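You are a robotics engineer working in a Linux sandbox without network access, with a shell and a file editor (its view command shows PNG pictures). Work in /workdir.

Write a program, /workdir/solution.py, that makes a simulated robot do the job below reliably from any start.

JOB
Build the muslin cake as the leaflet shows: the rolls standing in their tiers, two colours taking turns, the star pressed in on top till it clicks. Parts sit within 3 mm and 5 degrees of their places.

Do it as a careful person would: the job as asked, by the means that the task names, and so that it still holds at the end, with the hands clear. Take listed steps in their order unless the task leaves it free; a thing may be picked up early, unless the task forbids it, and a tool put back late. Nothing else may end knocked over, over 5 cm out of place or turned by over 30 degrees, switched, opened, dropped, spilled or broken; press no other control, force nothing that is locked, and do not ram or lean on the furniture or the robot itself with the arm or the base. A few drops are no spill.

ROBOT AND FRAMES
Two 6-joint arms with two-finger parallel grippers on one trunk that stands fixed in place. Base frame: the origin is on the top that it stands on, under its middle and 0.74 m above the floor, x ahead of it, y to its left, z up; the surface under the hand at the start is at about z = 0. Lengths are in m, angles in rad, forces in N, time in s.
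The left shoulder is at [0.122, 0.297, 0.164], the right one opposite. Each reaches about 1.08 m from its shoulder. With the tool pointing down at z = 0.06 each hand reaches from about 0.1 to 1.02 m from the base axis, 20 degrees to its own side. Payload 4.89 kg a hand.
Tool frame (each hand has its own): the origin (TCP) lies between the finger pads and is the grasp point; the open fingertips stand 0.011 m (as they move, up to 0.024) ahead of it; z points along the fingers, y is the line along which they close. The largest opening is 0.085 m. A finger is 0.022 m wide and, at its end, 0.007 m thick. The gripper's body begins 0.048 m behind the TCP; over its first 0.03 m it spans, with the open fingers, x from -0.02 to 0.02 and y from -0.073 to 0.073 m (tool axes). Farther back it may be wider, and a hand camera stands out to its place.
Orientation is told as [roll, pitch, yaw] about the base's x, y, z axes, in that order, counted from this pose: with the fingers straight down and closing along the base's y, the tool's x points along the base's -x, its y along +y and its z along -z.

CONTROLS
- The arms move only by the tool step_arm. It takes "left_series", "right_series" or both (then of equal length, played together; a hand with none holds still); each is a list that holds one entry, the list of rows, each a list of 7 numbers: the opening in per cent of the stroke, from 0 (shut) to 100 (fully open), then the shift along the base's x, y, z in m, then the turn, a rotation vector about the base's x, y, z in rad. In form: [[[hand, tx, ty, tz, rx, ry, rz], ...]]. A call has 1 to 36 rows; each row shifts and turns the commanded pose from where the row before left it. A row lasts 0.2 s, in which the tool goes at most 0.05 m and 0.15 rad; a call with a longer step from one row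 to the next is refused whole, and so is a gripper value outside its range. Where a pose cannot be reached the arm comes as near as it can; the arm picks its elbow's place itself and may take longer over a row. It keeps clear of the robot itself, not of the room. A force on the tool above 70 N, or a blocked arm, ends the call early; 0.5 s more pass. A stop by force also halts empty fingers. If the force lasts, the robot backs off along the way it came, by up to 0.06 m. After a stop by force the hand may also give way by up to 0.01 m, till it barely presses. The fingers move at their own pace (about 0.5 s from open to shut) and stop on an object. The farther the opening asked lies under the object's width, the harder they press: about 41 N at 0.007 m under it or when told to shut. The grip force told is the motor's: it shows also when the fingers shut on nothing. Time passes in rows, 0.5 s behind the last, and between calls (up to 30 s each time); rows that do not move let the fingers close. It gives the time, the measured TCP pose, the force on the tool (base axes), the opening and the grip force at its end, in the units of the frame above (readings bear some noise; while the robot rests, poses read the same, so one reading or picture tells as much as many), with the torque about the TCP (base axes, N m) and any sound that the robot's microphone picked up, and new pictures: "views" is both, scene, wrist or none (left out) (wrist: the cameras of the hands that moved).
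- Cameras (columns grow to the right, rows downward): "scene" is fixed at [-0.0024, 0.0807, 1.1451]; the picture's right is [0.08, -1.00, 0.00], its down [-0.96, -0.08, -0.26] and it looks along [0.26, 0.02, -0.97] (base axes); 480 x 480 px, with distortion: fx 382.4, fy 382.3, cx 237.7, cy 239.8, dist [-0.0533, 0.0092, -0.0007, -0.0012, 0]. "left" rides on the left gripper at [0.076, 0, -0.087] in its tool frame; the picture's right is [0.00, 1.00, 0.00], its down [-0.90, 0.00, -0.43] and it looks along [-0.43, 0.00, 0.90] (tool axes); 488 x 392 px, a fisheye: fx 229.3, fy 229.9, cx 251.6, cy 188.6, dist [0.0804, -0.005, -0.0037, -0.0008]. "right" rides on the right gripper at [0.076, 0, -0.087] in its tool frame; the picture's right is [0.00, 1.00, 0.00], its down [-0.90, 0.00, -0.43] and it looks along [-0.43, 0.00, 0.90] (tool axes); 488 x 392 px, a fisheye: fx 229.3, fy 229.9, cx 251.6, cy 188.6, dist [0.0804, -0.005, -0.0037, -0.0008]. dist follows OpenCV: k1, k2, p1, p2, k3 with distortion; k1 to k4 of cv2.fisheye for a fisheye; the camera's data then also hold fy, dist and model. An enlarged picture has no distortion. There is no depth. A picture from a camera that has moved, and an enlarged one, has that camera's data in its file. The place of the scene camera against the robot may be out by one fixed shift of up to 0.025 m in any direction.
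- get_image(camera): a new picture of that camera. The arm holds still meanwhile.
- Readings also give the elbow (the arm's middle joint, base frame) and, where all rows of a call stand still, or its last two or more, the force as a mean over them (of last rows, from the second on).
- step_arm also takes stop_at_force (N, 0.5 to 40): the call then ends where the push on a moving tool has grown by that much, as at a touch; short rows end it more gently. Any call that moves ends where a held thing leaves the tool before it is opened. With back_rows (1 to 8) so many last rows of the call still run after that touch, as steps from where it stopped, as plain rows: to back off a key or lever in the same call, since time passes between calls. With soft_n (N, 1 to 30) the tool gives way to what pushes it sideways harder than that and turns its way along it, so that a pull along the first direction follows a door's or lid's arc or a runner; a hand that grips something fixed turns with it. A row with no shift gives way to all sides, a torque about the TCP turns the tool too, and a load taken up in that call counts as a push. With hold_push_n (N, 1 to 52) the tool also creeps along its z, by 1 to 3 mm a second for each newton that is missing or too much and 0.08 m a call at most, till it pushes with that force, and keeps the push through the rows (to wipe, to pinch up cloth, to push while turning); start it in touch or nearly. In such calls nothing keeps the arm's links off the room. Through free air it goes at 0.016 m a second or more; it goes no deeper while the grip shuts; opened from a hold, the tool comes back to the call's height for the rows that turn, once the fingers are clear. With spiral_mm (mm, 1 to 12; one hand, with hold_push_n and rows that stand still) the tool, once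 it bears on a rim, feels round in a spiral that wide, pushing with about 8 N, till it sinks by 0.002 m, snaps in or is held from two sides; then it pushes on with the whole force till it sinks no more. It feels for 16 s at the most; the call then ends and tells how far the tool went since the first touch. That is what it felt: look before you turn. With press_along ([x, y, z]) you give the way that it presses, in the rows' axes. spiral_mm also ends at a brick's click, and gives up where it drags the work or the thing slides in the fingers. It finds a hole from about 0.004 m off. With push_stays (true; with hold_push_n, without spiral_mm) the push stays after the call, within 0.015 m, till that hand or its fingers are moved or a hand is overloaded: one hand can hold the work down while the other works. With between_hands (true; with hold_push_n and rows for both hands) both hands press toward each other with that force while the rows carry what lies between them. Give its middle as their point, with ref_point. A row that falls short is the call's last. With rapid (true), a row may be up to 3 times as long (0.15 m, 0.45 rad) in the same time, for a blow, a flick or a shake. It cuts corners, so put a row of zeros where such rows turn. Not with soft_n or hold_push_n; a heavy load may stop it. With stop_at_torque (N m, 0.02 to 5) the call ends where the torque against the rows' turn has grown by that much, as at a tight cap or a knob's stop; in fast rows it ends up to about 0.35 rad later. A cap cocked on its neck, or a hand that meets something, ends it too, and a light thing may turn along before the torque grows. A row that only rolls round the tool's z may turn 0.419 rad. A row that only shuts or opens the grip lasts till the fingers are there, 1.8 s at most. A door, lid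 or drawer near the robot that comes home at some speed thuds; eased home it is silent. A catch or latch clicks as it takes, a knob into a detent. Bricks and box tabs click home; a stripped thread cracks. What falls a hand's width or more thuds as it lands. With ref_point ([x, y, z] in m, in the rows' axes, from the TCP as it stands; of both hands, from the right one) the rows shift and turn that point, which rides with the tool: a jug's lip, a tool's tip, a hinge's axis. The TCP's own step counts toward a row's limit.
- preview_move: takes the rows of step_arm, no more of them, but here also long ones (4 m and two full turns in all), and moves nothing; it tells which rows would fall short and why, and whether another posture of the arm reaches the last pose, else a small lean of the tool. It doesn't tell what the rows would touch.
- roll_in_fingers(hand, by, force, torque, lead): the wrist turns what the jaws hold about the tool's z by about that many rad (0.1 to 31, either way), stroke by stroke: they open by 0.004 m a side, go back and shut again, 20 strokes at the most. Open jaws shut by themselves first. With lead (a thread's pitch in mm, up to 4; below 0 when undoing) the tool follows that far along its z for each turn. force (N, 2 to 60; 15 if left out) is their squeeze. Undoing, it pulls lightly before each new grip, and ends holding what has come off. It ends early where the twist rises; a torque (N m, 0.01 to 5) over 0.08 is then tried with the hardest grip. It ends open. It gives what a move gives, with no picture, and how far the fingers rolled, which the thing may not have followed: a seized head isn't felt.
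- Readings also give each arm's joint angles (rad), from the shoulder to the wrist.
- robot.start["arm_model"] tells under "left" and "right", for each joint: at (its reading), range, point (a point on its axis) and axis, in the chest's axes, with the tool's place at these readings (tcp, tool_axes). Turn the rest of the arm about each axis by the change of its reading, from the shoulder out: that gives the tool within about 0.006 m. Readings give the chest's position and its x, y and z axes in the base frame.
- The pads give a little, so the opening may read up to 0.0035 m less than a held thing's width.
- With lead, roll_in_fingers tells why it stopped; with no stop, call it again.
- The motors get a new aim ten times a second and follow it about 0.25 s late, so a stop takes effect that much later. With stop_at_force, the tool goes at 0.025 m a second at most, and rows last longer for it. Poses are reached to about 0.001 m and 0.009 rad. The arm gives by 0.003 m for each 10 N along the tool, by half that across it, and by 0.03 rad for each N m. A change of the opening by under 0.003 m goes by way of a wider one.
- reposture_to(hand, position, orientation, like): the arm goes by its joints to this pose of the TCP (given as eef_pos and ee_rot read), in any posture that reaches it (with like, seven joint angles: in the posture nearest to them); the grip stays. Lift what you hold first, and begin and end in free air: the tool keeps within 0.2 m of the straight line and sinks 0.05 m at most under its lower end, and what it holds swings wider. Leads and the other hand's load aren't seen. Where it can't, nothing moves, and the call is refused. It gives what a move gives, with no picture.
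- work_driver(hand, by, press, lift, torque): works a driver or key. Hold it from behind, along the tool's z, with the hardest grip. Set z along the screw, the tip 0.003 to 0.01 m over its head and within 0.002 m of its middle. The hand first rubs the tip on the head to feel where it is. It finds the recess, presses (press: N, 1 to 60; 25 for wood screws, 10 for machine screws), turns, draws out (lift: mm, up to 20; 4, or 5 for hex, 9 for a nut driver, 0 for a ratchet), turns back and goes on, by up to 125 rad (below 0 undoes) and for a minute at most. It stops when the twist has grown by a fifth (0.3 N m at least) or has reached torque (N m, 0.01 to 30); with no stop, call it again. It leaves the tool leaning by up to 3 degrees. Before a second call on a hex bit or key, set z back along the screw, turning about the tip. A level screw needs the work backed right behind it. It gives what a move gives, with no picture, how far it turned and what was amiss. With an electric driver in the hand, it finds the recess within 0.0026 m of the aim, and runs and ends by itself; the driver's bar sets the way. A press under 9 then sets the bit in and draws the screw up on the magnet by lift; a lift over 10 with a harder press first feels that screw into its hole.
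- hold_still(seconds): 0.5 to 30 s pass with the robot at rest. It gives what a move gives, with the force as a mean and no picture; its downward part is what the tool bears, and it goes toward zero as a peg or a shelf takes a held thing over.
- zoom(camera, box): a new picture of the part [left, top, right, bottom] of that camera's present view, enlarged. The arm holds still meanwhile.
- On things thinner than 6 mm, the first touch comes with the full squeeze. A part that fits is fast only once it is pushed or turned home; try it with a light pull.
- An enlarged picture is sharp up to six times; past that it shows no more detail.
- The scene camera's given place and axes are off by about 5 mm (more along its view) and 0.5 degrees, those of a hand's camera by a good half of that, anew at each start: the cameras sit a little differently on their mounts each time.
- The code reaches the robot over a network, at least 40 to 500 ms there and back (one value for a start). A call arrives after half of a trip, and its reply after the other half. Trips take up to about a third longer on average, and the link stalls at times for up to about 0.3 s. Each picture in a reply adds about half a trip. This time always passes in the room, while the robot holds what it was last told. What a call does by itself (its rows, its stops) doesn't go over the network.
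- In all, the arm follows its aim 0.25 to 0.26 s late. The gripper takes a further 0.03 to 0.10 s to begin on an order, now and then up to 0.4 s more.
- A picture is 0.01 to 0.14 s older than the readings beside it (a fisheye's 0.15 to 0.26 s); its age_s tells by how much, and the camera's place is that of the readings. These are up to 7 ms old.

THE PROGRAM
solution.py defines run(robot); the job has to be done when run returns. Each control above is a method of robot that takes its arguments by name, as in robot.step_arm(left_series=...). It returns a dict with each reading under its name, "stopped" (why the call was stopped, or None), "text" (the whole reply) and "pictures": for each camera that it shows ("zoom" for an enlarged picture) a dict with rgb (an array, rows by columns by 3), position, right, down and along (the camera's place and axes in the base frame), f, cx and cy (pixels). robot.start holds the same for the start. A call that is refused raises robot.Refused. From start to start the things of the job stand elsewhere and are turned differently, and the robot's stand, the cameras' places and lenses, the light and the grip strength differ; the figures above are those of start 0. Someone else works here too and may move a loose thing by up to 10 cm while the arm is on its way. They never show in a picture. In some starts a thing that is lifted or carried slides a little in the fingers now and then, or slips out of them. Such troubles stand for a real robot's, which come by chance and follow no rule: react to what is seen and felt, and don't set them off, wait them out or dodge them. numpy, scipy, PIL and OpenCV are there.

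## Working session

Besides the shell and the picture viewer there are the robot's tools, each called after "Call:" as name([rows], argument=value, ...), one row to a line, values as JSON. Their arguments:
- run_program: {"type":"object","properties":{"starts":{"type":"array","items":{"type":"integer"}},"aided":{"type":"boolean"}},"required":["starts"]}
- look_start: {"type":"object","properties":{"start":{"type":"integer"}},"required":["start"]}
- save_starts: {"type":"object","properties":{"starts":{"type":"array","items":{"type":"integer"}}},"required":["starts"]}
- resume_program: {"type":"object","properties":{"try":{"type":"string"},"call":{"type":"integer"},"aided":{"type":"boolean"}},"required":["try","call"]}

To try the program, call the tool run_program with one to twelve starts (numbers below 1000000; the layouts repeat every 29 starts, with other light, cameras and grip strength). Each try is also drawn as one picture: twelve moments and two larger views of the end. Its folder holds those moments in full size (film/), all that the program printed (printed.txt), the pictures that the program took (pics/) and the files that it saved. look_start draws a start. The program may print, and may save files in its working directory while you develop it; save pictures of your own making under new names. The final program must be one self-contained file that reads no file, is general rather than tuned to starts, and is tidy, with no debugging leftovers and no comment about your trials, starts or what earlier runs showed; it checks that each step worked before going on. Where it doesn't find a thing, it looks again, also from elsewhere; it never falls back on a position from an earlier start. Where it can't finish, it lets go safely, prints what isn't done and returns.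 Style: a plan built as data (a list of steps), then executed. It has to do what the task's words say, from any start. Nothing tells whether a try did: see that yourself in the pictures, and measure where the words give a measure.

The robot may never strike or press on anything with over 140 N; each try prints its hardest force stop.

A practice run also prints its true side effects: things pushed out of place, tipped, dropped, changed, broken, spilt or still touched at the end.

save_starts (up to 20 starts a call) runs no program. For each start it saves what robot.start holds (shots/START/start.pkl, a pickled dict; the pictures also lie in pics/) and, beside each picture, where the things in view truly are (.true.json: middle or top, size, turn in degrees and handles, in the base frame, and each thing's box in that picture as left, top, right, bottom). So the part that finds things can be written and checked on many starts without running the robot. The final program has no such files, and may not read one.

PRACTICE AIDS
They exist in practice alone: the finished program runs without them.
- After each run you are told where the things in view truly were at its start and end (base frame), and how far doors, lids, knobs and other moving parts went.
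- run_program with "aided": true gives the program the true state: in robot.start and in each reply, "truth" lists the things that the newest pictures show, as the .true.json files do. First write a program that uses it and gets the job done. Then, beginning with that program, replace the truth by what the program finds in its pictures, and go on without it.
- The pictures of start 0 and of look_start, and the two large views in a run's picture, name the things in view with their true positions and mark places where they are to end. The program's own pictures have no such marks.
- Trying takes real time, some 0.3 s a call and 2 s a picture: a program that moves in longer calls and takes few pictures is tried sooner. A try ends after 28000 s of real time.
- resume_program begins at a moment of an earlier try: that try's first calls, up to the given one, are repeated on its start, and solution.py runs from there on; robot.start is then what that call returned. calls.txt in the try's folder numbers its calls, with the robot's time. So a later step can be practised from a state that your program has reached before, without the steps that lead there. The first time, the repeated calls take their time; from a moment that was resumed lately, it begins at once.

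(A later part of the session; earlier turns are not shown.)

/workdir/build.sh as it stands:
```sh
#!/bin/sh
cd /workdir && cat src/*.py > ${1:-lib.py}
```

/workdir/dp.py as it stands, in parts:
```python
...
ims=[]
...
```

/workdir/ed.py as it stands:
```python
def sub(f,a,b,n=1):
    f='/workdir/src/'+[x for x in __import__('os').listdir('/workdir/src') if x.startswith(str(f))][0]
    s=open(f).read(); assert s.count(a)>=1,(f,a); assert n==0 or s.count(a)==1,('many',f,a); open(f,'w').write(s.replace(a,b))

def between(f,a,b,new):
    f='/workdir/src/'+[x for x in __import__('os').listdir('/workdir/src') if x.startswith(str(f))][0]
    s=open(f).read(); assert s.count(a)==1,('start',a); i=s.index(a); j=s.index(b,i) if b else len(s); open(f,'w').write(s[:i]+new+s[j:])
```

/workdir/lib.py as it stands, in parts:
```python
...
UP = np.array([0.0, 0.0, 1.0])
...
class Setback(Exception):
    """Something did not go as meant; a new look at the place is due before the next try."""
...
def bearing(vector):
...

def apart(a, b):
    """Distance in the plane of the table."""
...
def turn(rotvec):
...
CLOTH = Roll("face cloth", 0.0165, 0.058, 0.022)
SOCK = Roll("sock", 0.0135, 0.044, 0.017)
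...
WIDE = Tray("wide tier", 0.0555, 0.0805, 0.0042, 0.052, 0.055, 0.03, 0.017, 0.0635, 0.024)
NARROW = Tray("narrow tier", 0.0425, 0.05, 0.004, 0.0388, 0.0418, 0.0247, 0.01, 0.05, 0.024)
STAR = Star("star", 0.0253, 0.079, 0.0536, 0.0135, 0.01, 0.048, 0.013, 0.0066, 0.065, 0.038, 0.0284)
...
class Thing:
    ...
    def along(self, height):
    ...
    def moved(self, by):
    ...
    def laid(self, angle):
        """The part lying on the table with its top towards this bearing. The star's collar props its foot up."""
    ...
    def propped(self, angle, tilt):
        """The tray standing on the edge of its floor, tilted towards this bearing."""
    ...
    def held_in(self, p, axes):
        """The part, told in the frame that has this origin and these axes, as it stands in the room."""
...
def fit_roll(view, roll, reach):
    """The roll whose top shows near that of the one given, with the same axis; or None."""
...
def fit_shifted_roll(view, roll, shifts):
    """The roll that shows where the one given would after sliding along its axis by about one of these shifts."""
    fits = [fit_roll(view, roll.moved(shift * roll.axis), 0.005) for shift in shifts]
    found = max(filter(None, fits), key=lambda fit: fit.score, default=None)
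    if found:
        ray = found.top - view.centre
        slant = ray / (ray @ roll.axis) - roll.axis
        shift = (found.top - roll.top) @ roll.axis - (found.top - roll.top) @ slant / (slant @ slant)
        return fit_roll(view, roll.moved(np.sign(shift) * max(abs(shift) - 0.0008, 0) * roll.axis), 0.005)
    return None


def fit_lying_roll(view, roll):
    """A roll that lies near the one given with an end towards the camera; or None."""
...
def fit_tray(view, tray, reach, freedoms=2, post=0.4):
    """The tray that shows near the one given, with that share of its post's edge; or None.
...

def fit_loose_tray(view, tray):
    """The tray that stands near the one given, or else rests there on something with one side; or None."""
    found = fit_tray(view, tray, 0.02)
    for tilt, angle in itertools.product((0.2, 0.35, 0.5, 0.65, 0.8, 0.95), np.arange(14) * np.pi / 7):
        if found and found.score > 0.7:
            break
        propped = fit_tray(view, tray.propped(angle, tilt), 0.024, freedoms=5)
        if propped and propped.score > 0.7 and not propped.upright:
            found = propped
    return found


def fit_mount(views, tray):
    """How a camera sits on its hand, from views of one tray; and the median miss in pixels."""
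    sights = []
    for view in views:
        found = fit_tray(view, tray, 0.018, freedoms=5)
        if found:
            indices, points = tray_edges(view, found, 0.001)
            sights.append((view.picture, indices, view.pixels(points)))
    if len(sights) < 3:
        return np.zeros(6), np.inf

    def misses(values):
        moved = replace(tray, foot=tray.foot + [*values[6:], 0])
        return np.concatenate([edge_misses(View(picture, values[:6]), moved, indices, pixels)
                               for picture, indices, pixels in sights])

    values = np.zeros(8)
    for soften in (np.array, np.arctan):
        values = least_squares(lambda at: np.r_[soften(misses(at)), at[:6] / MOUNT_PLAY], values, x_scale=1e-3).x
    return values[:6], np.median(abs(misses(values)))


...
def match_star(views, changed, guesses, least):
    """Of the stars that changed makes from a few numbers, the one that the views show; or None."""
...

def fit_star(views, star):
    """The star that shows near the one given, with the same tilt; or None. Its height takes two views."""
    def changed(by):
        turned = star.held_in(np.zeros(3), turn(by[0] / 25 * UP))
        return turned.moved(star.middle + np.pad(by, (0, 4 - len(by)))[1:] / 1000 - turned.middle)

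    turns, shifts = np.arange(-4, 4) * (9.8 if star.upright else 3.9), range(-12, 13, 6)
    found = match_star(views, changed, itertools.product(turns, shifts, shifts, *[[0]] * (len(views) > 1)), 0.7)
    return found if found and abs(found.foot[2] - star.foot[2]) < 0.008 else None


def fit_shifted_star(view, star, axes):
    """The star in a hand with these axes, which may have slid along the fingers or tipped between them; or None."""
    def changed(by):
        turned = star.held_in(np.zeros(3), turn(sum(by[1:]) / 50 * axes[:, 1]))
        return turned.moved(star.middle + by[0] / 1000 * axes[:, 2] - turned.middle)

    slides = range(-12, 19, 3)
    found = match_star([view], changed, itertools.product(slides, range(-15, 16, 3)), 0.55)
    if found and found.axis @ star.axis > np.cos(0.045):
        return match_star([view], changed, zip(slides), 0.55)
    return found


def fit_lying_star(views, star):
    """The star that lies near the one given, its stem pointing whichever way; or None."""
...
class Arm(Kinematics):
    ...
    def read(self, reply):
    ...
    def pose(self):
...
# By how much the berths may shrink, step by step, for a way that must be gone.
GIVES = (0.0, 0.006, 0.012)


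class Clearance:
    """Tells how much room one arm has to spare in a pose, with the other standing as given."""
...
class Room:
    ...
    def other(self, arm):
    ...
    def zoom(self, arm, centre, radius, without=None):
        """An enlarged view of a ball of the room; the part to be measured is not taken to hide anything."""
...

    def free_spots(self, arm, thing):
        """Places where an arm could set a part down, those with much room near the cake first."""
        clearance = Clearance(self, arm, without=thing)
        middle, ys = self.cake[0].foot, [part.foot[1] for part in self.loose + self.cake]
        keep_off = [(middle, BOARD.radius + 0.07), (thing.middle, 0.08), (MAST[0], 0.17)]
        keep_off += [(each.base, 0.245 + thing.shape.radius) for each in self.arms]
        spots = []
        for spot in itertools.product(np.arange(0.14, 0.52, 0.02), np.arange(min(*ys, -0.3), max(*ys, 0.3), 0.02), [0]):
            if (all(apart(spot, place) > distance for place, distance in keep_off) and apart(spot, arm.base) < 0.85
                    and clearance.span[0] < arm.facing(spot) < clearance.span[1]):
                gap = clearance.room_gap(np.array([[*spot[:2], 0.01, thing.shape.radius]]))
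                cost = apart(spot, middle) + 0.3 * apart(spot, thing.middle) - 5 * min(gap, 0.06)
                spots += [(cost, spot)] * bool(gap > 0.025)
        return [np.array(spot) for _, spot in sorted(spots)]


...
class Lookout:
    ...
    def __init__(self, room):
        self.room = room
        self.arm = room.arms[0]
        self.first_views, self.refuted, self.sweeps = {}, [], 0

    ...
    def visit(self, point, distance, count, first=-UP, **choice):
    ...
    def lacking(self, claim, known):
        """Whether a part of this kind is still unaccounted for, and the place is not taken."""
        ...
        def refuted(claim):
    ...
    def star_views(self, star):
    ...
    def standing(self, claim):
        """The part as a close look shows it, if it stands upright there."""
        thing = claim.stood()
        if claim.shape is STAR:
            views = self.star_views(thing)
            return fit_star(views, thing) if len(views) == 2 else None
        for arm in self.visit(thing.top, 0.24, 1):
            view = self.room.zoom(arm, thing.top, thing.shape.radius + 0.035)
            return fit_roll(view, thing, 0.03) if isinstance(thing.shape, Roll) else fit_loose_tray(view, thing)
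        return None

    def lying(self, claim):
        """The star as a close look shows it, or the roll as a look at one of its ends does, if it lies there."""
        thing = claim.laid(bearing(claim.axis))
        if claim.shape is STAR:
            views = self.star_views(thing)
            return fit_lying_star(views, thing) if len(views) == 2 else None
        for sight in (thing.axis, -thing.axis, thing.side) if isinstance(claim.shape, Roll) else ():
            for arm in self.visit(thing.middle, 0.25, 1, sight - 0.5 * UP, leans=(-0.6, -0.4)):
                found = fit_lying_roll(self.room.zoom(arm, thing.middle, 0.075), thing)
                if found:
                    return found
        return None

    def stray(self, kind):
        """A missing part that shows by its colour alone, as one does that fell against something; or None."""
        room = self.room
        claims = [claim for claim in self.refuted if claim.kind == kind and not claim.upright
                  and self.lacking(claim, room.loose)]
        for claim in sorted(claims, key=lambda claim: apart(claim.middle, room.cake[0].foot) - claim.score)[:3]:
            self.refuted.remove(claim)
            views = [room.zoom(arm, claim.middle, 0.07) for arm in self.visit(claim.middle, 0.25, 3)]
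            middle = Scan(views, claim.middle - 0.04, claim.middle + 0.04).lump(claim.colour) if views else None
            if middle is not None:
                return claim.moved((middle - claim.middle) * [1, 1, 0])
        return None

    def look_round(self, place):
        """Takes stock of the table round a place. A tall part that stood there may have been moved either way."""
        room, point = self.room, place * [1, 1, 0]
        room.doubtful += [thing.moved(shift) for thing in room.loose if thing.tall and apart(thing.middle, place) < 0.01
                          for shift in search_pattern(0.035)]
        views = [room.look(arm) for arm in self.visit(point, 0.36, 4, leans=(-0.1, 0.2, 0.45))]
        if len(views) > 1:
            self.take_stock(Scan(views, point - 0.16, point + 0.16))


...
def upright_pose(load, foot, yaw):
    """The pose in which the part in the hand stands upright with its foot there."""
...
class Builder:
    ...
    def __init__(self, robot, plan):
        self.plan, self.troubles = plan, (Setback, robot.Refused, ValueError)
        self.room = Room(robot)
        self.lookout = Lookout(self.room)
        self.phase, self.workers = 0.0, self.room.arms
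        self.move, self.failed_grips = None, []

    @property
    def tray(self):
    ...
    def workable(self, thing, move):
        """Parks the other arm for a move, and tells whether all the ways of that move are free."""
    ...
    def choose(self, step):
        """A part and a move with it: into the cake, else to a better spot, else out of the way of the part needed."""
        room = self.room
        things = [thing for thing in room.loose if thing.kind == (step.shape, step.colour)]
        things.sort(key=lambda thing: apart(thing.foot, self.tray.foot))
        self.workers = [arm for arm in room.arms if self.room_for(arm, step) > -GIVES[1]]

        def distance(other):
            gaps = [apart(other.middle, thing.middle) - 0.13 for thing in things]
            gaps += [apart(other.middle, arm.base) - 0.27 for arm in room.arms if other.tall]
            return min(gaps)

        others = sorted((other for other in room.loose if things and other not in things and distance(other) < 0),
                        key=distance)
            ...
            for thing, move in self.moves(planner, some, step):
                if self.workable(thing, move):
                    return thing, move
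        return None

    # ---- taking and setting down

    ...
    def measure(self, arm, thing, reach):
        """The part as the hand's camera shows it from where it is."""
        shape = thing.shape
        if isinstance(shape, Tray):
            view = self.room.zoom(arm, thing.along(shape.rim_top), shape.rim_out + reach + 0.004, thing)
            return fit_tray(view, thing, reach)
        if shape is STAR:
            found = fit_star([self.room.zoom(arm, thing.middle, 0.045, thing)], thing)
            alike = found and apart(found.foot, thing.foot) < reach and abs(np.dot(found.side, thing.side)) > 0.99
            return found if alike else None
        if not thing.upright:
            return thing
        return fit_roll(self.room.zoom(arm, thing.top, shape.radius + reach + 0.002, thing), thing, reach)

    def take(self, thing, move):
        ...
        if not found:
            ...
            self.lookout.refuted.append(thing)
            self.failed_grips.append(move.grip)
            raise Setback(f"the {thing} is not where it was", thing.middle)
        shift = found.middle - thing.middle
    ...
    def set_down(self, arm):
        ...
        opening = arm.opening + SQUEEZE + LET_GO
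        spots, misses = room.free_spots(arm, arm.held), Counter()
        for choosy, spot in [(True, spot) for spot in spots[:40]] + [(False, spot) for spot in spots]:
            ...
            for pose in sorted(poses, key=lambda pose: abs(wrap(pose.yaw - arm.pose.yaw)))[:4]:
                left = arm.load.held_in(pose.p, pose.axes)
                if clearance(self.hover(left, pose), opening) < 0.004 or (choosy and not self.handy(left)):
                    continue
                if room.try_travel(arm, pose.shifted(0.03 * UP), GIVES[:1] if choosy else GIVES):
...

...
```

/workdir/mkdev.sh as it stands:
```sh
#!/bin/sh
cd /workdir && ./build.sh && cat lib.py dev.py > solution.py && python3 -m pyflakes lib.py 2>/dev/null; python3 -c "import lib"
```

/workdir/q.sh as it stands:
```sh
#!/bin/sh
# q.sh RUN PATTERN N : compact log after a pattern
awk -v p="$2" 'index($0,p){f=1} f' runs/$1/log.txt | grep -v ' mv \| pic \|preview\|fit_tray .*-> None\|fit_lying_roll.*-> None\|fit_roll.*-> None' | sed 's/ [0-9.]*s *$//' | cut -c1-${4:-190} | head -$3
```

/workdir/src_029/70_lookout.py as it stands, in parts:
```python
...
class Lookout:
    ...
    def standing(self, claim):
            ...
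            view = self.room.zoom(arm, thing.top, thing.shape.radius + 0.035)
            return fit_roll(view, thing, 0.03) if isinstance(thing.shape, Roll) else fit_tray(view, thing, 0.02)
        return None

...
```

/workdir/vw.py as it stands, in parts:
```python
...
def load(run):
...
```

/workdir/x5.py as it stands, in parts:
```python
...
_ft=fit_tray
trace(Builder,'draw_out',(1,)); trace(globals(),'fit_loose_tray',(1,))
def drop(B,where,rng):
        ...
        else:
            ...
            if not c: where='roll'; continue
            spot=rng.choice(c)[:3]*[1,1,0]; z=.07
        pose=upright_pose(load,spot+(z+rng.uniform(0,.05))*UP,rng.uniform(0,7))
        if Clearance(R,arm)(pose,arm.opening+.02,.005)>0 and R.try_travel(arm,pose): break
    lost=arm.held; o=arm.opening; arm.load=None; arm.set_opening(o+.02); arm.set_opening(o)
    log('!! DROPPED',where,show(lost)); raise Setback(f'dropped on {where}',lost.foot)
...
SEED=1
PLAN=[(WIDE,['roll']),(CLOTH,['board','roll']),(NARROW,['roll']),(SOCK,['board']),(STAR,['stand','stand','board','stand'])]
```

View /workdir/pics/a.png

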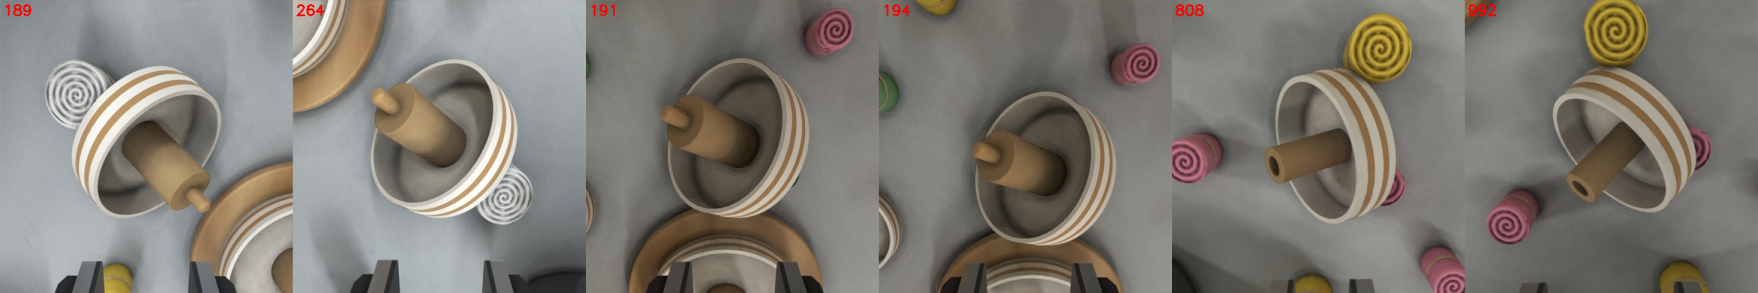

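```bash
cd /workdir && python3 - <<'E'
from ed import sub, between
between(40,'def fit_loose_tray','def fit_mount','''def fit_propped_tray(view, tray):
    """The tray that rests on something with one side near the one given, and about faces the camera; or None."""
    towards = (view.centre - tray.middle) / np.linalg.norm(view.centre - tray.middle)
    guesses = [tray.propped(angle, tilt) for angle in np.arange(18) * np.pi / 9 for tilt in np.arange(0.2, 1.0, 0.15)]
    fits = [fit_tray(view, guess, 0.024, freedoms=5) for guess in guesses if guess.axis @ towards > 0.9]
    fits = [fit_tray(view, fit, 0.003, freedoms=5) for fit in fits if fit]
    return max((fit for fit in fits if fit and fit.score > 0.7 and not fit.upright),
               key=lambda fit: fit.score, default=None)


''')
sub(70,'else fit_loose_tray(view, thing)','else fit_tray(view, thing, 0.02)')
between(70,'    def lying(self, claim):','    def stray(','''    def lying(self, claim):
        """The part as close looks show it, if it lies there or, being a tray, rests there at a slant."""
        if isinstance(claim.shape, Tray):
            views = (self.room.zoom(arm, claim.top, claim.shape.radius + 0.045)
                     for arm in self.visit(claim.top, 0.24, 6, leans=(-0.4, -0.1)))
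            return next(filter(None, (fit_propped_tray(view, claim) for view in views)), None)
        thing = claim.laid(bearing(claim.axis))
        if claim.shape is STAR:
            views = self.star_views(thing)
            return fit_lying_star(views, thing) if len(views) == 2 else None
        for sight in (thing.axis, -thing.axis, thing.side):
            for arm in self.visit(thing.middle, 0.25, 1, sight - 0.5 * UP, leans=(-0.6, -0.4)):
                found = fit_lying_roll(self.room.zoom(arm, thing.middle, 0.075), thing)
                if found:
                    return found
        return None

''')
between(70,'    def stray(','            self.refuted.remove','''    def stray(self, kind):
        """A missing part that shows by its colour alone near a place of trouble; or None.
        So does one that has fallen against something."""
        room = self.room
        claims = [claim for claim in self.refuted if claim.kind == kind and not claim.upright
                  and self.lacking(claim, room.loose) and any(apart(claim.middle, at) < 0.2 for at in self.searched)]
        for claim in sorted(claims, key=lambda claim: -claim.score)[:3]:
''')
sub(70,'self.first_views, self.refuted, self.sweeps = {}, [], 0','self.first_views, self.refuted, self.searched, self.sweeps = {}, [], [], 0')
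sub(70,'''        room, point = self.room, place * [1, 1, 0]
''','''        room, point = self.room, place * [1, 1, 0]
        self.searched.append(point)
''')
between(40,'def fit_star(views, star):','def fit_shifted_star','''def fit_star(views, star):
    """The star that shows near the one given, with the same tilt; or None.
    Two views also tell its height, as it may have landed on something."""
    def changed(by):
        turned = star.held_in(np.zeros(3), turn(by[0] / 25 * UP))
        return turned.moved(star.middle + np.pad(by, (0, 4 - len(by)))[1:] / 1000 - turned.middle)

    turns, shifts = np.arange(-4, 4) * (9.8 if star.upright else 3.9), range(-12, 13, 6)
    found = match_star(views, changed, itertools.product(turns, shifts, shifts, *[[0, 25]] * (len(views) > 1)), 0.7)
    return found if found and -0.008 < found.foot[2] - star.foot[2] < 0.04 else None


''')
sub(80,'''        shape = thing.shape
        if isinstance(shape, Tray):
            view = self.room.zoom(arm, thing.along(shape.rim_top), shape.rim_out + reach + 0.004, thing)
''','''        shape = thing.shape
        if not thing.upright:
            return thing
        if isinstance(shape, Tray):
            view = self.room.zoom(arm, thing.along(shape.rim_top), shape.rim_out + reach + 0.004, thing)
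''')
sub(80,'''        if not thing.upright:
            return thing
        return fit_roll(''','''        return fit_roll(''')
sub(80,'''        """The part as the hand's camera shows it from where it is."""''','''        """The part as the hand's camera shows it from where it is. A lying one stays as it was found."""''')
sub(80,'''            self.failed_grips.append(move.grip)
            raise Setback(f"the {thing} is not where''','''            raise Setback(f"the {thing} is not where''')
sub(80,'''                left = arm.load.held_in(pose.p, pose.axes)
''','''                left = arm.load.held_in(pose.p, pose.axes)
                left = left if left.upright else left.laid(bearing(left.axis))
''')
sub(80,'''room.free_spots(arm, arm.held), Counter()''','''room.free_spots(arm, arm.held, self.hemmed_in), Counter()''')
sub(80,'''        self.move, self.failed_grips = None, []
''','''        self.move, self.failed_grips, self.hemmed_in = None, [], []
''')
sub(80,'''                if self.workable(thing, move):
                    return thing, move
        return None
''','''                if self.workable(thing, move):
                    self.hemmed_in = [] if thing in things else things
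                    return thing, move
        return None
''')
sub(80,'''apart(other.middle, thing.middle) - 0.13 for thing in things]''','''apart(other.middle, thing.middle) - ELBOW_ROOM for thing in things]''')
sub(60,'''GIVES = (0.0, 0.006, 0.012)
''','''GIVES = (0.0, 0.006, 0.012)
# Parts that stand nearer to one than this may keep a hand from it.
ELBOW_ROOM = 0.13
''')
sub(60,'''    def free_spots(self, arm, thing):
        """Places where an arm could set a part down, those with much room near the cake first."""
''','''    def free_spots(self, arm, thing, shunned=()):
        """Places where an arm could set a part down, well away from those shunned; roomy ones near the cake first."""
''')
sub(60,'''        spots = []
        for spot in itertools''','''        keep_off += [(each.middle, ELBOW_ROOM + 0.005) for each in shunned]
        spots = []
        for spot in itertools''')
E
./build.sh; grep -n "def laid" -A6 lib.py | head -8; sed -i "s/ trace(globals(),'fit_loose_tray',(1,))/ trace(globals(),'fit_propped_tray',(1,))/; s/^SEED=.*/SEED=2/" x5.py
python3 - <<'E'
s=open('/workdir/x5.py').read()
s=s.replace("PLAN=[(WIDE,['roll']),(CLOTH,['board','roll']),(NARROW,['roll']),(SOCK,['board']),(STAR,['stand','stand','board','stand'])]","PLAN=[(WIDE,[]),(NARROW,['roll']),(STAR,['tip','tip','board','tip','board'])]")
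s=s.replace("        pose=upright_pose(load,spot+(z+rng.uniform(0,.05))*UP,rng.uniform(0,7))\n","        pose=upright_pose(load,spot+(z+rng.uniform(0,.05))*UP,rng.uniform(0,7))\n        if load.shape is STAR: pose=pose._replace(lean=pose.lean+rng.uniform(-.25,.25))\n")
s=s.replace("spot=rng.choice(c)[:3]*[1,1,0]; z=.07","spot=rng.choice(c)[:3]*[1,1,0]+h*rng.uniform(0,.03); z=.07")
open('/workdir/x5.py','w').write(s)
E
./mkdev.sh && cat x5.py >> solution.py && python3 -c "import solution"
```

```text
289:    def laid(self, angle):
290-        """The part lying on the table with its top towards this bearing. The star's collar props its foot up."""
291-        rest, droop = (STAR.rest, STAR.droop) if self.shape is STAR else (self.shape.radius, 0.0)
292-        laid = replace(self, axis=heading(angle) * np.cos(droop) - UP * np.sin(droop), side=heading(angle + np.pi / 2))
293-        return laid.moved(self.middle * [1, 1, 0] + rest * UP - laid.middle)
294-
295-    def propped(self, angle, tilt):
```

Call:
run_program(starts=[64,69,73,61,71,59])

```text
start 64: the program ran to its end; ended at 1399 s after 618 calls; force stops 0; side effects: none; picture: runs/032_start64/film.png
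truly, at the start (base frame, m): cake board middle [0.326, 0.097, 0.059], turned -97.0 degrees; rolled muslin middle [0.511, 0.053, 0.038], turned 168.0 degrees; rolled muslin middle [0.471, 0.548, 0.038], turned -49.0 degrees; rolled muslin middle [0.51, 0.224, 0.038], turned -165.0 degrees; rolled muslin middle [0.145, 0.246, 0.038], turned -34.0 degrees; rolled muslin middle [0.269, 0.389, 0.038], turned -9.0 degrees; rolled muslin middle [0.593, 0.394, 0.038], turned 68.0 degrees; wide cake tier middle [0.346, 0.283, 0.04], turned -81.0 degrees; rolled face cloth middle [0.159, 0.076, 0.029], turned 18.0 degrees; rolled face cloth middle [0.496, -0.185, 0.029], turned -69.0 degrees; rolled face cloth middle [0.415, -0.156, 0.029], turned 9.0 degrees; rolled face cloth middle [0.104, -0.073, 0.029], turned 78.0 degrees; rolled face cloth middle [0.31, -0.083, 0.029], turned -88.0 degrees; rolled face cloth middle [0.348, -0.333, 0.029], turned -50.0 degrees; narrow cake tier middle [0.522, -0.336, 0.025], turned 51.0 degrees; rolled sock middle [0.43, -0.231, 0.022], turned 157.0 degrees
truly, at the end (base frame, m): cake board middle [0.326, 0.097, 0.059], turned -97.0 degrees; rolled muslin middle [0.511, 0.053, 0.038], turned 168.0 degrees; rolled muslin middle [0.471, 0.548, 0.038], turned -49.0 degrees; rolled muslin middle [0.51, 0.224, 0.038], turned -165.0 degrees; rolled muslin middle [0.145, 0.246, 0.038], turned -34.0 degrees; rolled muslin middle [0.269, 0.389, 0.038], turned -9.0 degrees; rolled muslin middle [0.593, 0.394, 0.038], turned 68.0 degrees; wide cake tier middle [0.326, 0.097, 0.141], turned -81.0 degrees; rolled face cloth middle [0.159, 0.076, 0.029], turned 18.0 degrees; rolled face cloth middle [0.496, -0.185, 0.029], turned -69.0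 degrees; rolled face cloth middle [0.415, -0.156, 0.029], turned 9.0 degrees; rolled face cloth middle [0.104, -0.073, 0.029], turned 78.0 degrees; rolled face cloth middle [0.31, -0.083, 0.029], turned -88.0 degrees; rolled face cloth middle [0.348, -0.333, 0.029], turned -50.0 degrees; narrow cake tier middle [0.114, -0.232, 0.046], turned 19.0 degrees; rolled sock middle [0.43, -0.231, 0.022], turned 157.0 degrees
narrow tier roll: dropped on roll
narrow tier roll: no wood narrow tier is in sight and reach
narrow tier roll: no wood narrow tier is in sight and reach
narrow tier roll: no wood narrow tier is in sight and reach
narrow tier roll: no wood narrow tier is in sight and reach
narrow tier roll: no wood narrow tier is in sight and reach
RESULT narrow tier roll False

start 69: the program ran to its end; ended at 1568 s after 711 calls; force stops 0; side effects: none; picture: runs/032_start69/film.png
truly, at the start (base frame, m): cake board middle [0.32, 0.02, 0.059], turned -90.0 degrees; rolled muslin middle [0.465, -0.02, 0.038], turned 162.0 degrees; rolled muslin middle [0.107, 0.044, 0.038], turned 96.0 degrees; rolled muslin middle [0.535, 0.332, 0.038], turned -66.0 degrees; rolled muslin middle [0.243, 0.174, 0.038], turned -110.0 degrees; rolled muslin middle [0.356, 0.388, 0.038], turned 75.0 degrees; rolled muslin middle [0.468, 0.15, 0.038], turned -117.0 degrees; wide cake tier middle [0.36, 0.223, 0.04], turned 85.0 degrees; rolled face cloth middle [0.086, -0.133, 0.029], turned 54.0 degrees; rolled face cloth middle [0.215, -0.158, 0.029], turned 88.0 degrees; rolled face cloth middle [0.325, -0.324, 0.029], turned -27.0 degrees; rolled face cloth middle [0.18, -0.018, 0.029], turned 69.0 degrees; rolled face cloth middle [0.088, -0.237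, 0.029], turned -173.0 degrees; rolled face cloth middle [0.269, -0.222, 0.029], turned -10.0 degrees; narrow cake tier middle [0.464, -0.138, 0.025], turned -89.0 degrees; rolled sock middle [0.404, -0.261, 0.022], turned 166.0 degrees
truly, at the end (base frame, m): cake board middle [0.32, 0.02, 0.059], turned -90.0 degrees; rolled muslin middle [0.465, -0.02, 0.038], turned 162.0 degrees; rolled muslin middle [0.107, 0.044, 0.038], turned 96.0 degrees; rolled muslin middle [0.535, 0.332, 0.038], turned -66.0 degrees; rolled muslin middle [0.243, 0.174, 0.038], turned -110.0 degrees; rolled muslin middle [0.356, 0.388, 0.038], turned 75.0 degrees; rolled muslin middle [0.468, 0.15, 0.038], turned -117.0 degrees; wide cake tier middle [0.32, 0.02, 0.141], turned 85.0 degrees; rolled face cloth middle [0.086, -0.133, 0.029], turned 54.0 degrees; rolled face cloth middle [0.215, -0.158, 0.029], turned 88.0 degrees; rolled face cloth middle [0.325, -0.324, 0.029], turned -27.0 degrees; rolled face cloth middle [0.18, -0.018, 0.029], turned 69.0 degrees; rolled face cloth middle [0.088, -0.237, 0.029], turned -173.0 degrees; rolled face cloth middle [0.269, -0.222, 0.029], turned -10.0 degrees; narrow cake tier middle [0.401, 0.076, 0.039], turned -39.0 degrees; rolled sock middle [0.404, -0.261, 0.022], turned 166.0 degrees
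narrow tier roll: dropped on roll
narrow tier roll: no wood narrow tier is in sight and reach
narrow tier roll: no wood narrow tier is in sight and reach
narrow tier roll: no wood narrow tier is in sight and reach
narrow tier roll: no wood narrow tier is in sight and reach
narrow tier roll: no wood narrow tier is in sight and reach
RESULT narrow tier roll False

start 73: the program ran to its end; ended at 1864 s after 927 calls; force stops 0; side effects: none; picture: runs/032_start73/film.png
truly, at the start (base frame, m): cake board middle [0.32, -0.03, 0.059], turned -90.0 degrees; rolled muslin middle [0.32, 0.36, 0.038], turned 132.0 degrees; rolled muslin middle [0.431, 0.156, 0.038], turned 149.0 degrees; rolled muslin middle [0.272, 0.274, 0.038], turned -143.0 degrees; rolled muslin middle [0.063, 0.211, 0.038], turned 33.0 degrees; rolled muslin middle [0.215, 0.17, 0.038], turned 137.0 degrees; rolled muslin middle [0.528, 0.404, 0.038], turned 179.0 degrees; wide cake tier middle [0.586, 0.258, 0.04], turned 2.0 degrees; rolled face cloth middle [0.123, -0.24, 0.029], turned 136.0 degrees; rolled face cloth middle [0.234, -0.363, 0.029], turned -99.0 degrees; rolled face cloth middle [0.392, -0.316, 0.029], turned 121.0 degrees; rolled face cloth middle [0.279, -0.166, 0.029], turned 18.0 degrees; rolled face cloth middle [0.176, -0.371, 0.029], turned 121.0 degrees; rolled face cloth middle [0.447, -0.245, 0.029], turned -175.0 degrees; narrow cake tier middle [0.485, -0.125, 0.025], turned -95.0 degrees; rolled sock middle [0.137, -0.155, 0.022], turned 9.0 degrees
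truly, at the end (base frame, m): cake board middle [0.32, -0.03, 0.059], turned -90.0 degrees; rolled muslin middle [0.321, 0.137, 0.038], turned 132.0 degrees; rolled muslin middle [0.431, 0.156, 0.038], turned 148.0 degrees; rolled muslin middle [0.272, 0.274, 0.038], turned -143.0 degrees; rolled muslin middle [0.063, 0.211, 0.038], turned 33.0 degrees; rolled muslin middle [0.461, -0.142, 0.038], turned 139.0 degrees; rolled muslin middle [0.528, 0.404, 0.038], turned 179.0 degrees; wide cake tier middle [0.32, -0.03, 0.141], turned 2.0 degrees; rolled face cloth middle [0.123, -0.24, 0.029], turned 136.0 degrees; rolled face cloth middle [0.234, -0.363, 0.029], turned -99.0 degrees; rolled face cloth middle [0.392, -0.316, 0.029], turned 121.0 degrees; rolled face cloth middle [0.279, -0.166, 0.029], turned 18.0 degrees; rolled face cloth middle [0.176, -0.371, 0.029], turned 121.0 degrees; rolled face cloth middle [0.447, -0.245, 0.029], turned -175.0 degrees; narrow cake tier middle [0.321, -0.03, 0.189], turned 117.0 degrees; rolled sock middle [0.137, -0.155, 0.022], turned 9.0 degrees
narrow tier roll: dropped on roll
RESULT narrow tier roll True
star tip: dropped on tip
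star tip: the star is not where it was
RESULT star tip True
star tip: dropped on tip
RESULT star tip True
star board: dropped on board
RESULT star board True
star tip: dropped on tip
RESULT star tip True
star board: dropped on board
RESULT star board True

start 61: the program ran to its end; ended at 1827 s after 969 calls; force stops 0; side effects: none; picture: runs/032_start61/film.png
truly, at the start (base frame, m): cake board middle [0.32, 0.07, 0.059], turned -90.0 degrees; rolled muslin middle [0.279, 0.523, 0.038], turned -73.0 degrees; rolled muslin middle [0.285, 0.294, 0.038], turned -43.0 degrees; rolled muslin middle [0.161, 0.163, 0.038], turned -178.0 degrees; rolled muslin middle [0.309, 0.43, 0.038], turned 55.0 degrees; rolled muslin middle [0.482, 0.198, 0.038], turned -34.0 degrees; rolled muslin middle [0.204, 0.367, 0.038], turned -174.0 degrees; wide cake tier middle [0.414, 0.313, 0.04], turned 178.0 degrees; rolled face cloth middle [0.349, 0.218, 0.029], turned 94.0 degrees; rolled face cloth middle [0.31, -0.14, 0.029], turned -18.0 degrees; rolled face cloth middle [0.386, -0.245, 0.029], turned -154.0 degrees; rolled face cloth middle [0.515, 0.08, 0.029], turned -116.0 degrees; rolled face cloth middle [0.481, -0.069, 0.029], turned 51.0 degrees; rolled face cloth middle [0.22, -0.078, 0.029], turned 56.0 degrees; narrow cake tier middle [0.191, -0.25, 0.025], turned -116.0 degrees; rolled sock middle [0.405, -0.317, 0.022], turned 35.0 degrees
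truly, at the end (base frame, m): cake board middle [0.32, 0.07, 0.059], turned -90.0 degrees; rolled muslin middle [0.279, 0.523, 0.038], turned -73.0 degrees; rolled muslin middle [0.284, 0.293, 0.038], turned -43.0 degrees; rolled muslin middle [0.161, 0.163, 0.038], turned -178.0 degrees; rolled muslin middle [0.48, 0.013, 0.038], turned 55.0 degrees; rolled muslin middle [0.482, 0.198, 0.038], turned -34.0 degrees; rolled muslin middle [0.42, 0.292, 0.038], turned 156.0 degrees; wide cake tier middle [0.321, 0.07, 0.141], turned 178.0 degrees; rolled face cloth middle [0.349, 0.218, 0.029], turned 94.0 degrees; rolled face cloth middle [0.31, -0.14, 0.029], turned -18.0 degrees; rolled face cloth middle [0.386, -0.245, 0.029], turned -154.0 degrees; rolled face cloth middle [0.515, 0.08, 0.029], turned -116.0 degrees; rolled face cloth middle [0.481, -0.069, 0.029], turned 51.0 degrees; rolled face cloth middle [0.22, -0.078, 0.029], turned 56.0 degrees; narrow cake tier middle [0.321, 0.07, 0.189], turned 83.0 degrees; rolled sock middle [0.405, -0.317, 0.022], turned 35.0 degrees
narrow tier roll: dropped on roll
RESULT narrow tier roll True
star tip: dropped on tip
star tip: the star lies out of reach
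star tip: the fingers did not close on the star
star tip: no gold star is in sight and reach
star tip: no gold star is in sight and reach
star tip: no gold star is in sight and reach
RESULT star tip False

start 71: the program ran to its end; ended at 1327 s after 733 calls; force stops 0; side effects: none; picture: runs/032_start71/film.png
truly, at the start (base frame, m): cake board middle [0.256, 0.086, 0.059], turned 96.0 degrees; rolled muslin middle [0.191, 0.431, 0.038], turned 173.0 degrees; rolled muslin middle [0.284, 0.25, 0.038], turned 79.0 degrees; rolled muslin middle [0.21, 0.341, 0.038], turned 119.0 degrees; rolled muslin middle [0.404, 0.527, 0.038], turned 5.0 degrees; rolled muslin middle [0.186, 0.261, 0.038], turned -43.0 degrees; rolled muslin middle [0.55, 0.471, 0.038], turned -172.0 degrees; wide cake tier middle [0.436, 0.235, 0.04], turned -93.0 degrees; rolled face cloth middle [0.116, -0.2, 0.029], turned 179.0 degrees; rolled face cloth middle [0.207, -0.288, 0.029], turned 118.0 degrees; rolled face cloth middle [0.413, -0.143, 0.029], turned -98.0 degrees; rolled face cloth middle [0.526, -0.18, 0.029], turned -44.0 degrees; rolled face cloth middle [0.279, -0.12, 0.029], turned -37.0 degrees; rolled face cloth middle [0.495, 0.134, 0.029], turned -46.0 degrees; narrow cake tier middle [0.457, -0.031, 0.025], turned 49.0 degrees; rolled sock middle [0.366, -0.218, 0.022], turned -73.0 degrees
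truly, at the end (base frame, m): cake board middle [0.158, 0.096, 0.059], turned 101.0 degrees; rolled muslin middle [0.191, 0.431, 0.038], turned 173.0 degrees; rolled muslin middle [0.284, 0.25, 0.038], turned 79.0 degrees; rolled muslin middle [0.21, 0.341, 0.038], turned 119.0 degrees; rolled muslin middle [0.404, 0.527, 0.038], turned 5.0 degrees; rolled muslin middle [0.186, 0.261, 0.038], turned -43.0 degrees; rolled muslin middle [0.55, 0.471, 0.038], turned -172.0 degrees; wide cake tier middle [0.158, 0.097, 0.141], turned -93.0 degrees; rolled face cloth middle [0.116, -0.2, 0.029], turned 179.0 degrees; rolled face cloth middle [0.207, -0.288, 0.029], turned 118.0 degrees; rolled face cloth middle [0.413, -0.143, 0.029], turned -98.0 degrees; rolled face cloth middle [0.526, -0.18, 0.029], turned -44.0 degrees; rolled face cloth middle [0.279, -0.12, 0.029], turned -37.0 degrees; rolled face cloth middle [0.495, 0.134, 0.029], turned -46.0 degrees; narrow cake tier middle [0.587, -0.198, 0.042], turned 107.0 degrees; rolled sock middle [0.366, -0.218, 0.022], turned -73.0 degrees
put the wide tier on the peg: the cake is not where it was
narrow tier roll: dropped on roll
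narrow tier roll: no wood narrow tier is in sight and reach
narrow tier roll: no wood narrow tier is in sight and reach
narrow tier roll: no wood narrow tier is in sight and reach
narrow tier roll: no wood narrow tier is in sight and reach
narrow tier roll: no wood narrow tier is in sight and reach
RESULT narrow tier roll False

start 59: the program ran to its end; ended at 1367 s after 708 calls; force stops 0; side effects: none; picture: runs/032_start59/film.png
truly, at the start (base frame, m): cake board middle [0.408, 0.482, 0.059], turned 177.0 degrees; rolled muslin middle [0.323, 0.671, 0.038], turned -68.0 degrees; rolled muslin middle [0.249, 0.636, 0.038], turned 76.0 degrees; rolled muslin middle [0.058, 0.599, 0.038], turned -120.0 degrees; rolled muslin middle [0.348, 0.777, 0.038], turned -74.0 degrees; rolled muslin middle [0.355, 0.916, 0.038], turned -20.0 degrees; rolled muslin middle [0.079, 0.814, 0.038], turned -106.0 degrees; wide cake tier middle [0.45, 0.723, 0.04], turned -91.0 degrees; rolled face cloth middle [0.344, 0.06, 0.029], turned 83.0 degrees; rolled face cloth middle [0.252, 0.152, 0.029], turned -59.0 degrees; rolled face cloth middle [0.157, 0.289, 0.029], turned 135.0 degrees; rolled face cloth middle [0.257, 0.515, 0.029], turned -15.0 degrees; rolled face cloth middle [0.148, 0.172, 0.029], turned 10.0 degrees; rolled face cloth middle [0.519, 0.142, 0.029], turned -142.0 degrees; narrow cake tier middle [0.432, 0.282, 0.025], turned -94.0 degrees; rolled sock middle [0.267, 0.007, 0.022], turned 162.0 degrees
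truly, at the end (base frame, m): cake board middle [0.408, 0.482, 0.059], turned 177.0 degrees; rolled muslin middle [0.249, 0.636, 0.038], turned 76.0 degrees; rolled muslin middle [0.058, 0.599, 0.038], turned -120.0 degrees; rolled muslin middle [0.348, 0.777, 0.038], turned -74.0 degrees; rolled muslin middle [0.355, 0.916, 0.038], turned -20.0 degrees; rolled muslin middle [0.079, 0.814, 0.038], turned -106.0 degrees; rolled face cloth middle [0.344, 0.06, 0.029], turned 83.0 degrees; rolled face cloth middle [0.252, 0.152, 0.029], turned -59.0 degrees; rolled face cloth middle [0.257, 0.515, 0.029], turned -15.0 degrees; rolled face cloth middle [0.148, 0.172, 0.029], turned 10.0 degrees; rolled face cloth middle [0.519, 0.142, 0.029], turned -142.0 degrees; narrow cake tier middle [0.433, 0.692, 0.026], turned 151.0 degrees; rolled sock middle [0.267, 0.007, 0.022], turned 162.0 degrees; rolled sock middle [0.215, 0.405, 0.022], turned -79.0 degrees; rolled sock middle [0.226, 0.221, 0.022], turned -17.0 degrees; rolled sock middle [0.428, 0.025, 0.022], turned 120.0 degrees
put the wide tier on the peg: the wide tier is not where it was
narrow tier roll: dropped on roll
narrow tier roll: no wood narrow tier is in sight and reach
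narrow tier roll: no wood narrow tier is in sight and reach
narrow tier roll: no wood narrow tier is in sight and reach
narrow tier roll: no wood narrow tier is in sight and reach
narrow tier roll: no wood narrow tier is in sight and reach
RESULT narrow tier roll False
```

```bash
cd /workdir; for s in 64 69 71 59; do echo == $s; ./q.sh 032_start$s DROPPED 200 150 | grep -v "fit_tray.*ax\[[-0-9.]*[1-9]" | sed -n 3,11p; done; echo == 61; ./q.sh 032_start61 "DROPPED tip" 24 170;  python3 dp.py 032_start64:DROPPED:0 032_start69:DROPPED:0 032_start71:DROPPED:0 032_start59:DROPPED:0 "032_start61:DROPPED tip:0" "032_start61:DROPPED tip:2" "032_start61:DROPPED tip:4" "032_start61:did not close:0"
```

```text
== 64
  fit_roll <pink sock [97.5, -190.0, 0.0] ax[0.0, 0.0] s0.76> -> <pink sock [94.7, -186.8, 0.0] ax[0.0, 0.0] s0.57>
  fit_propped_tray <narrow tier [113.0, -222.6, 0.0] ax[0.0, 0.0] s0.71> -> None
  fit_propped_tray <narrow tier [113.0, -222.6, 0.0] ax[0.0, 0.0] s0.71> -> None
  fit_propped_tray <narrow tier [113.0, -222.6, 0.0] ax[0.0, 0.0] s0.71> -> None
  fit_propped_tray <narrow tier [113.0, -222.6, 0.0] ax[0.0, 0.0] s0.71> -> None
  fit_propped_tray <narrow tier [113.0, -222.6, 0.0] ax[0.0, 0.0] s0.71> -> None
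  fit_propped_tray <narrow tier [113.0, -222.6, 0.0] ax[0.0, 0.0] s0.71> -> None
  fit_roll <pink sock [94.7, -186.8, 0.0] ax[0.0, 0.0] s0.57> -> <pink sock [94.7, -186.7, 0.0] ax[0.0, 0.0] s0.58>
  fit_propped_tray <narrow tier [110.0, -235.0, 0.0] ax[0.0, 0.0] s0.50> -> None
== 69
  fit_propped_tray <narrow tier [250.0, -1150.0, 0.0] ax[0.0, 0.0] s0.26> -> None
  fit_propped_tray <narrow tier [250.0, -1150.0, 0.0] ax[0.0, 0.0] s0.26> -> None
  fit_propped_tray <narrow tier [250.0, -1150.0, 0.0] ax[0.0, 0.0] s0.26> -> None
  fit_propped_tray <narrow tier [250.0, -1150.0, 0.0] ax[0.0, 0.0] s0.26> -> None
  fit_propped_tray <narrow tier [250.0, -1150.0, 0.0] ax[0.0, 0.0] s0.26> -> None
  fit_propped_tray <narrow tier [250.0, -1150.0, 0.0] ax[0.0, 0.0] s0.26> -> None
  fit_propped_tray <narrow tier [242.5, -1027.5, 0.0] ax[0.0, 0.0] s0.20> -> None
  fit_propped_tray <narrow tier [242.5, -1027.5, 0.0] ax[0.0, 0.0] s0.20> -> None
  fit_propped_tray <narrow tier [242.5, -1027.5, 0.0] ax[0.0, 0.0] s0.20> -> None
== 71
  fit_propped_tray <narrow tier [603.0, -190.0, 0.0] ax[0.0, 0.0] s0.33> -> None
  fit_propped_tray <narrow tier [603.0, -190.0, 0.0] ax[0.0, 0.0] s0.33> -> None
  fit_propped_tray <narrow tier [603.0, -190.0, 0.0] ax[0.0, 0.0] s0.33> -> None
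  fit_propped_tray <narrow tier [603.0, -190.0, 0.0] ax[0.0, 0.0] s0.33> -> None
  fit_propped_tray <narrow tier [603.0, -190.0, 0.0] ax[0.0, 0.0] s0.33> -> None
  fit_propped_tray <narrow tier [603.0, -190.0, 0.0] ax[0.0, 0.0] s0.33> -> None
  fit_propped_tray <narrow tier [242.5, -970.0, 0.0] ax[0.0, 0.0] s0.19> -> None
  fit_propped_tray <narrow tier [242.5, -970.0, 0.0] ax[0.0, 0.0] s0.19> -> None
  fit_propped_tray <narrow tier [242.5, -970.0, 0.0] ax[0.0, 0.0] s0.19> -> None
== 59
  fit_propped_tray <narrow tier [230.0, -75.0, 0.0] ax[0.0, 0.0] s0.18> -> None
  fit_propped_tray <narrow tier [230.0, -75.0, 0.0] ax[0.0, 0.0] s0.18> -> None
  fit_propped_tray <narrow tier [230.0, -75.0, 0.0] ax[0.0, 0.0] s0.18> -> None
  fit_propped_tray <narrow tier [230.0, -75.0, 0.0] ax[0.0, 0.0] s0.18> -> None
  fit_propped_tray <narrow tier [230.0, -75.0, 0.0] ax[0.0, 0.0] s0.18> -> None
  fit_propped_tray <narrow tier [230.0, -75.0, 0.0] ax[0.0, 0.0] s0.18> -> None
  choose -> None
  stray -> None
!! SETBACK ('no wood narrow tier is in sight and reach',)
== 61
!! DROPPED tip <star [439.6, 406.5, 108.9] ax[-8.7, -1.5] s0.88>
!! SETBACK ('dropped on tip', array([0.43955415, 0.40650871, 0.10892947]))
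  fit_star <star [279.6, 369.0, 0.0] ax[0.0, 0.0] s0.19> -> None
  fit_star <star [226.1, 369.0, 10.1] ax[57.2, 0.0] s0.19> -> None
  fit_star <star [440.0, -1130.0, 0.0] ax[0.0, 0.0] s0.40> -> None
  fit_star <star [272.5, 367.5, 0.0] ax[0.0, 0.0] s0.21> -> None
  fit_star <star [386.5, -1130.0, 10.1] ax[57.2, 0.0] s0.40> -> None
  fit_star <star [219.0, 367.5, 10.1] ax[57.2, 0.0] s0.21> -> None
  choose -> None
  stray -> <star [220.7, 366.6, 10.1] ax[57.2, 0.0] s0.21>
!! SETBACK ('the star lies out of reach',)
  choose -> (<white muslin [204.0, 366.5, 0.0] ax[0.0, 0.0] s0.91>, M(13.7,left,park[181.7, -843.7, 420.0],P([209.1, 366.5, 71.3],3.14,-0.50),None))
  fit_roll <white muslin [204.0, 366.5, 0.0] ax[0.0, 0.0] s0.91> -> <white muslin [203.4, 366.9, 0.0] ax[0.0, 0.0] s0.84>
  choose -> (<white muslin [308.8, 430.0, 0.0] ax[0.0, 0.0] s0.89>, M(20.0,left,park[181.7, -843.7, 420.0],P([308.8, 430.0, 72.6],0.00,0.00),None))
  fit_roll <white muslin [308.8, 430.0, 0.0] ax[0.0, 0.0] s0.89> -> <white muslin [308.7, 430.1, 0.0] ax[0.0, 0.0] s0.88>
  choose -> (<star [220.7, 366.6, 10.1] ax[57.2, 0.0] s0.21>, M(-9.5,left,park[181.7, -843.7, 420.0],P([289.3, 366.6, 25.5],0.00,0.80),None))
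!! SETBACK ('the fingers did not close on the star', array([0.27416193, 0.3665767 , 0.0066    ]))
  fit_star <star [274.2, 366.6, 0.0] ax[0.0, 0.0] s0.22> -> None
  fit_star <star [220.7, 366.6, 10.1] ax[57.2, 0.0] s0.22> -> None
  fit_star <star [272.5, 367.5, 0.0] ax[0.0, 0.0] s0.31> -> None
  fit_star <star [440.0, -1125.0, 0.0] ax[0.0, 0.0] s0.31> -> None
  fit_star <star [219.0, 367.5, 10.1] ax[57.2, 0.0] s0.31> -> None
  fit_star <star [386.5, -1125.0, 10.1] ax[57.2, 0.0] s0.31> -> None
  choose -> None
```

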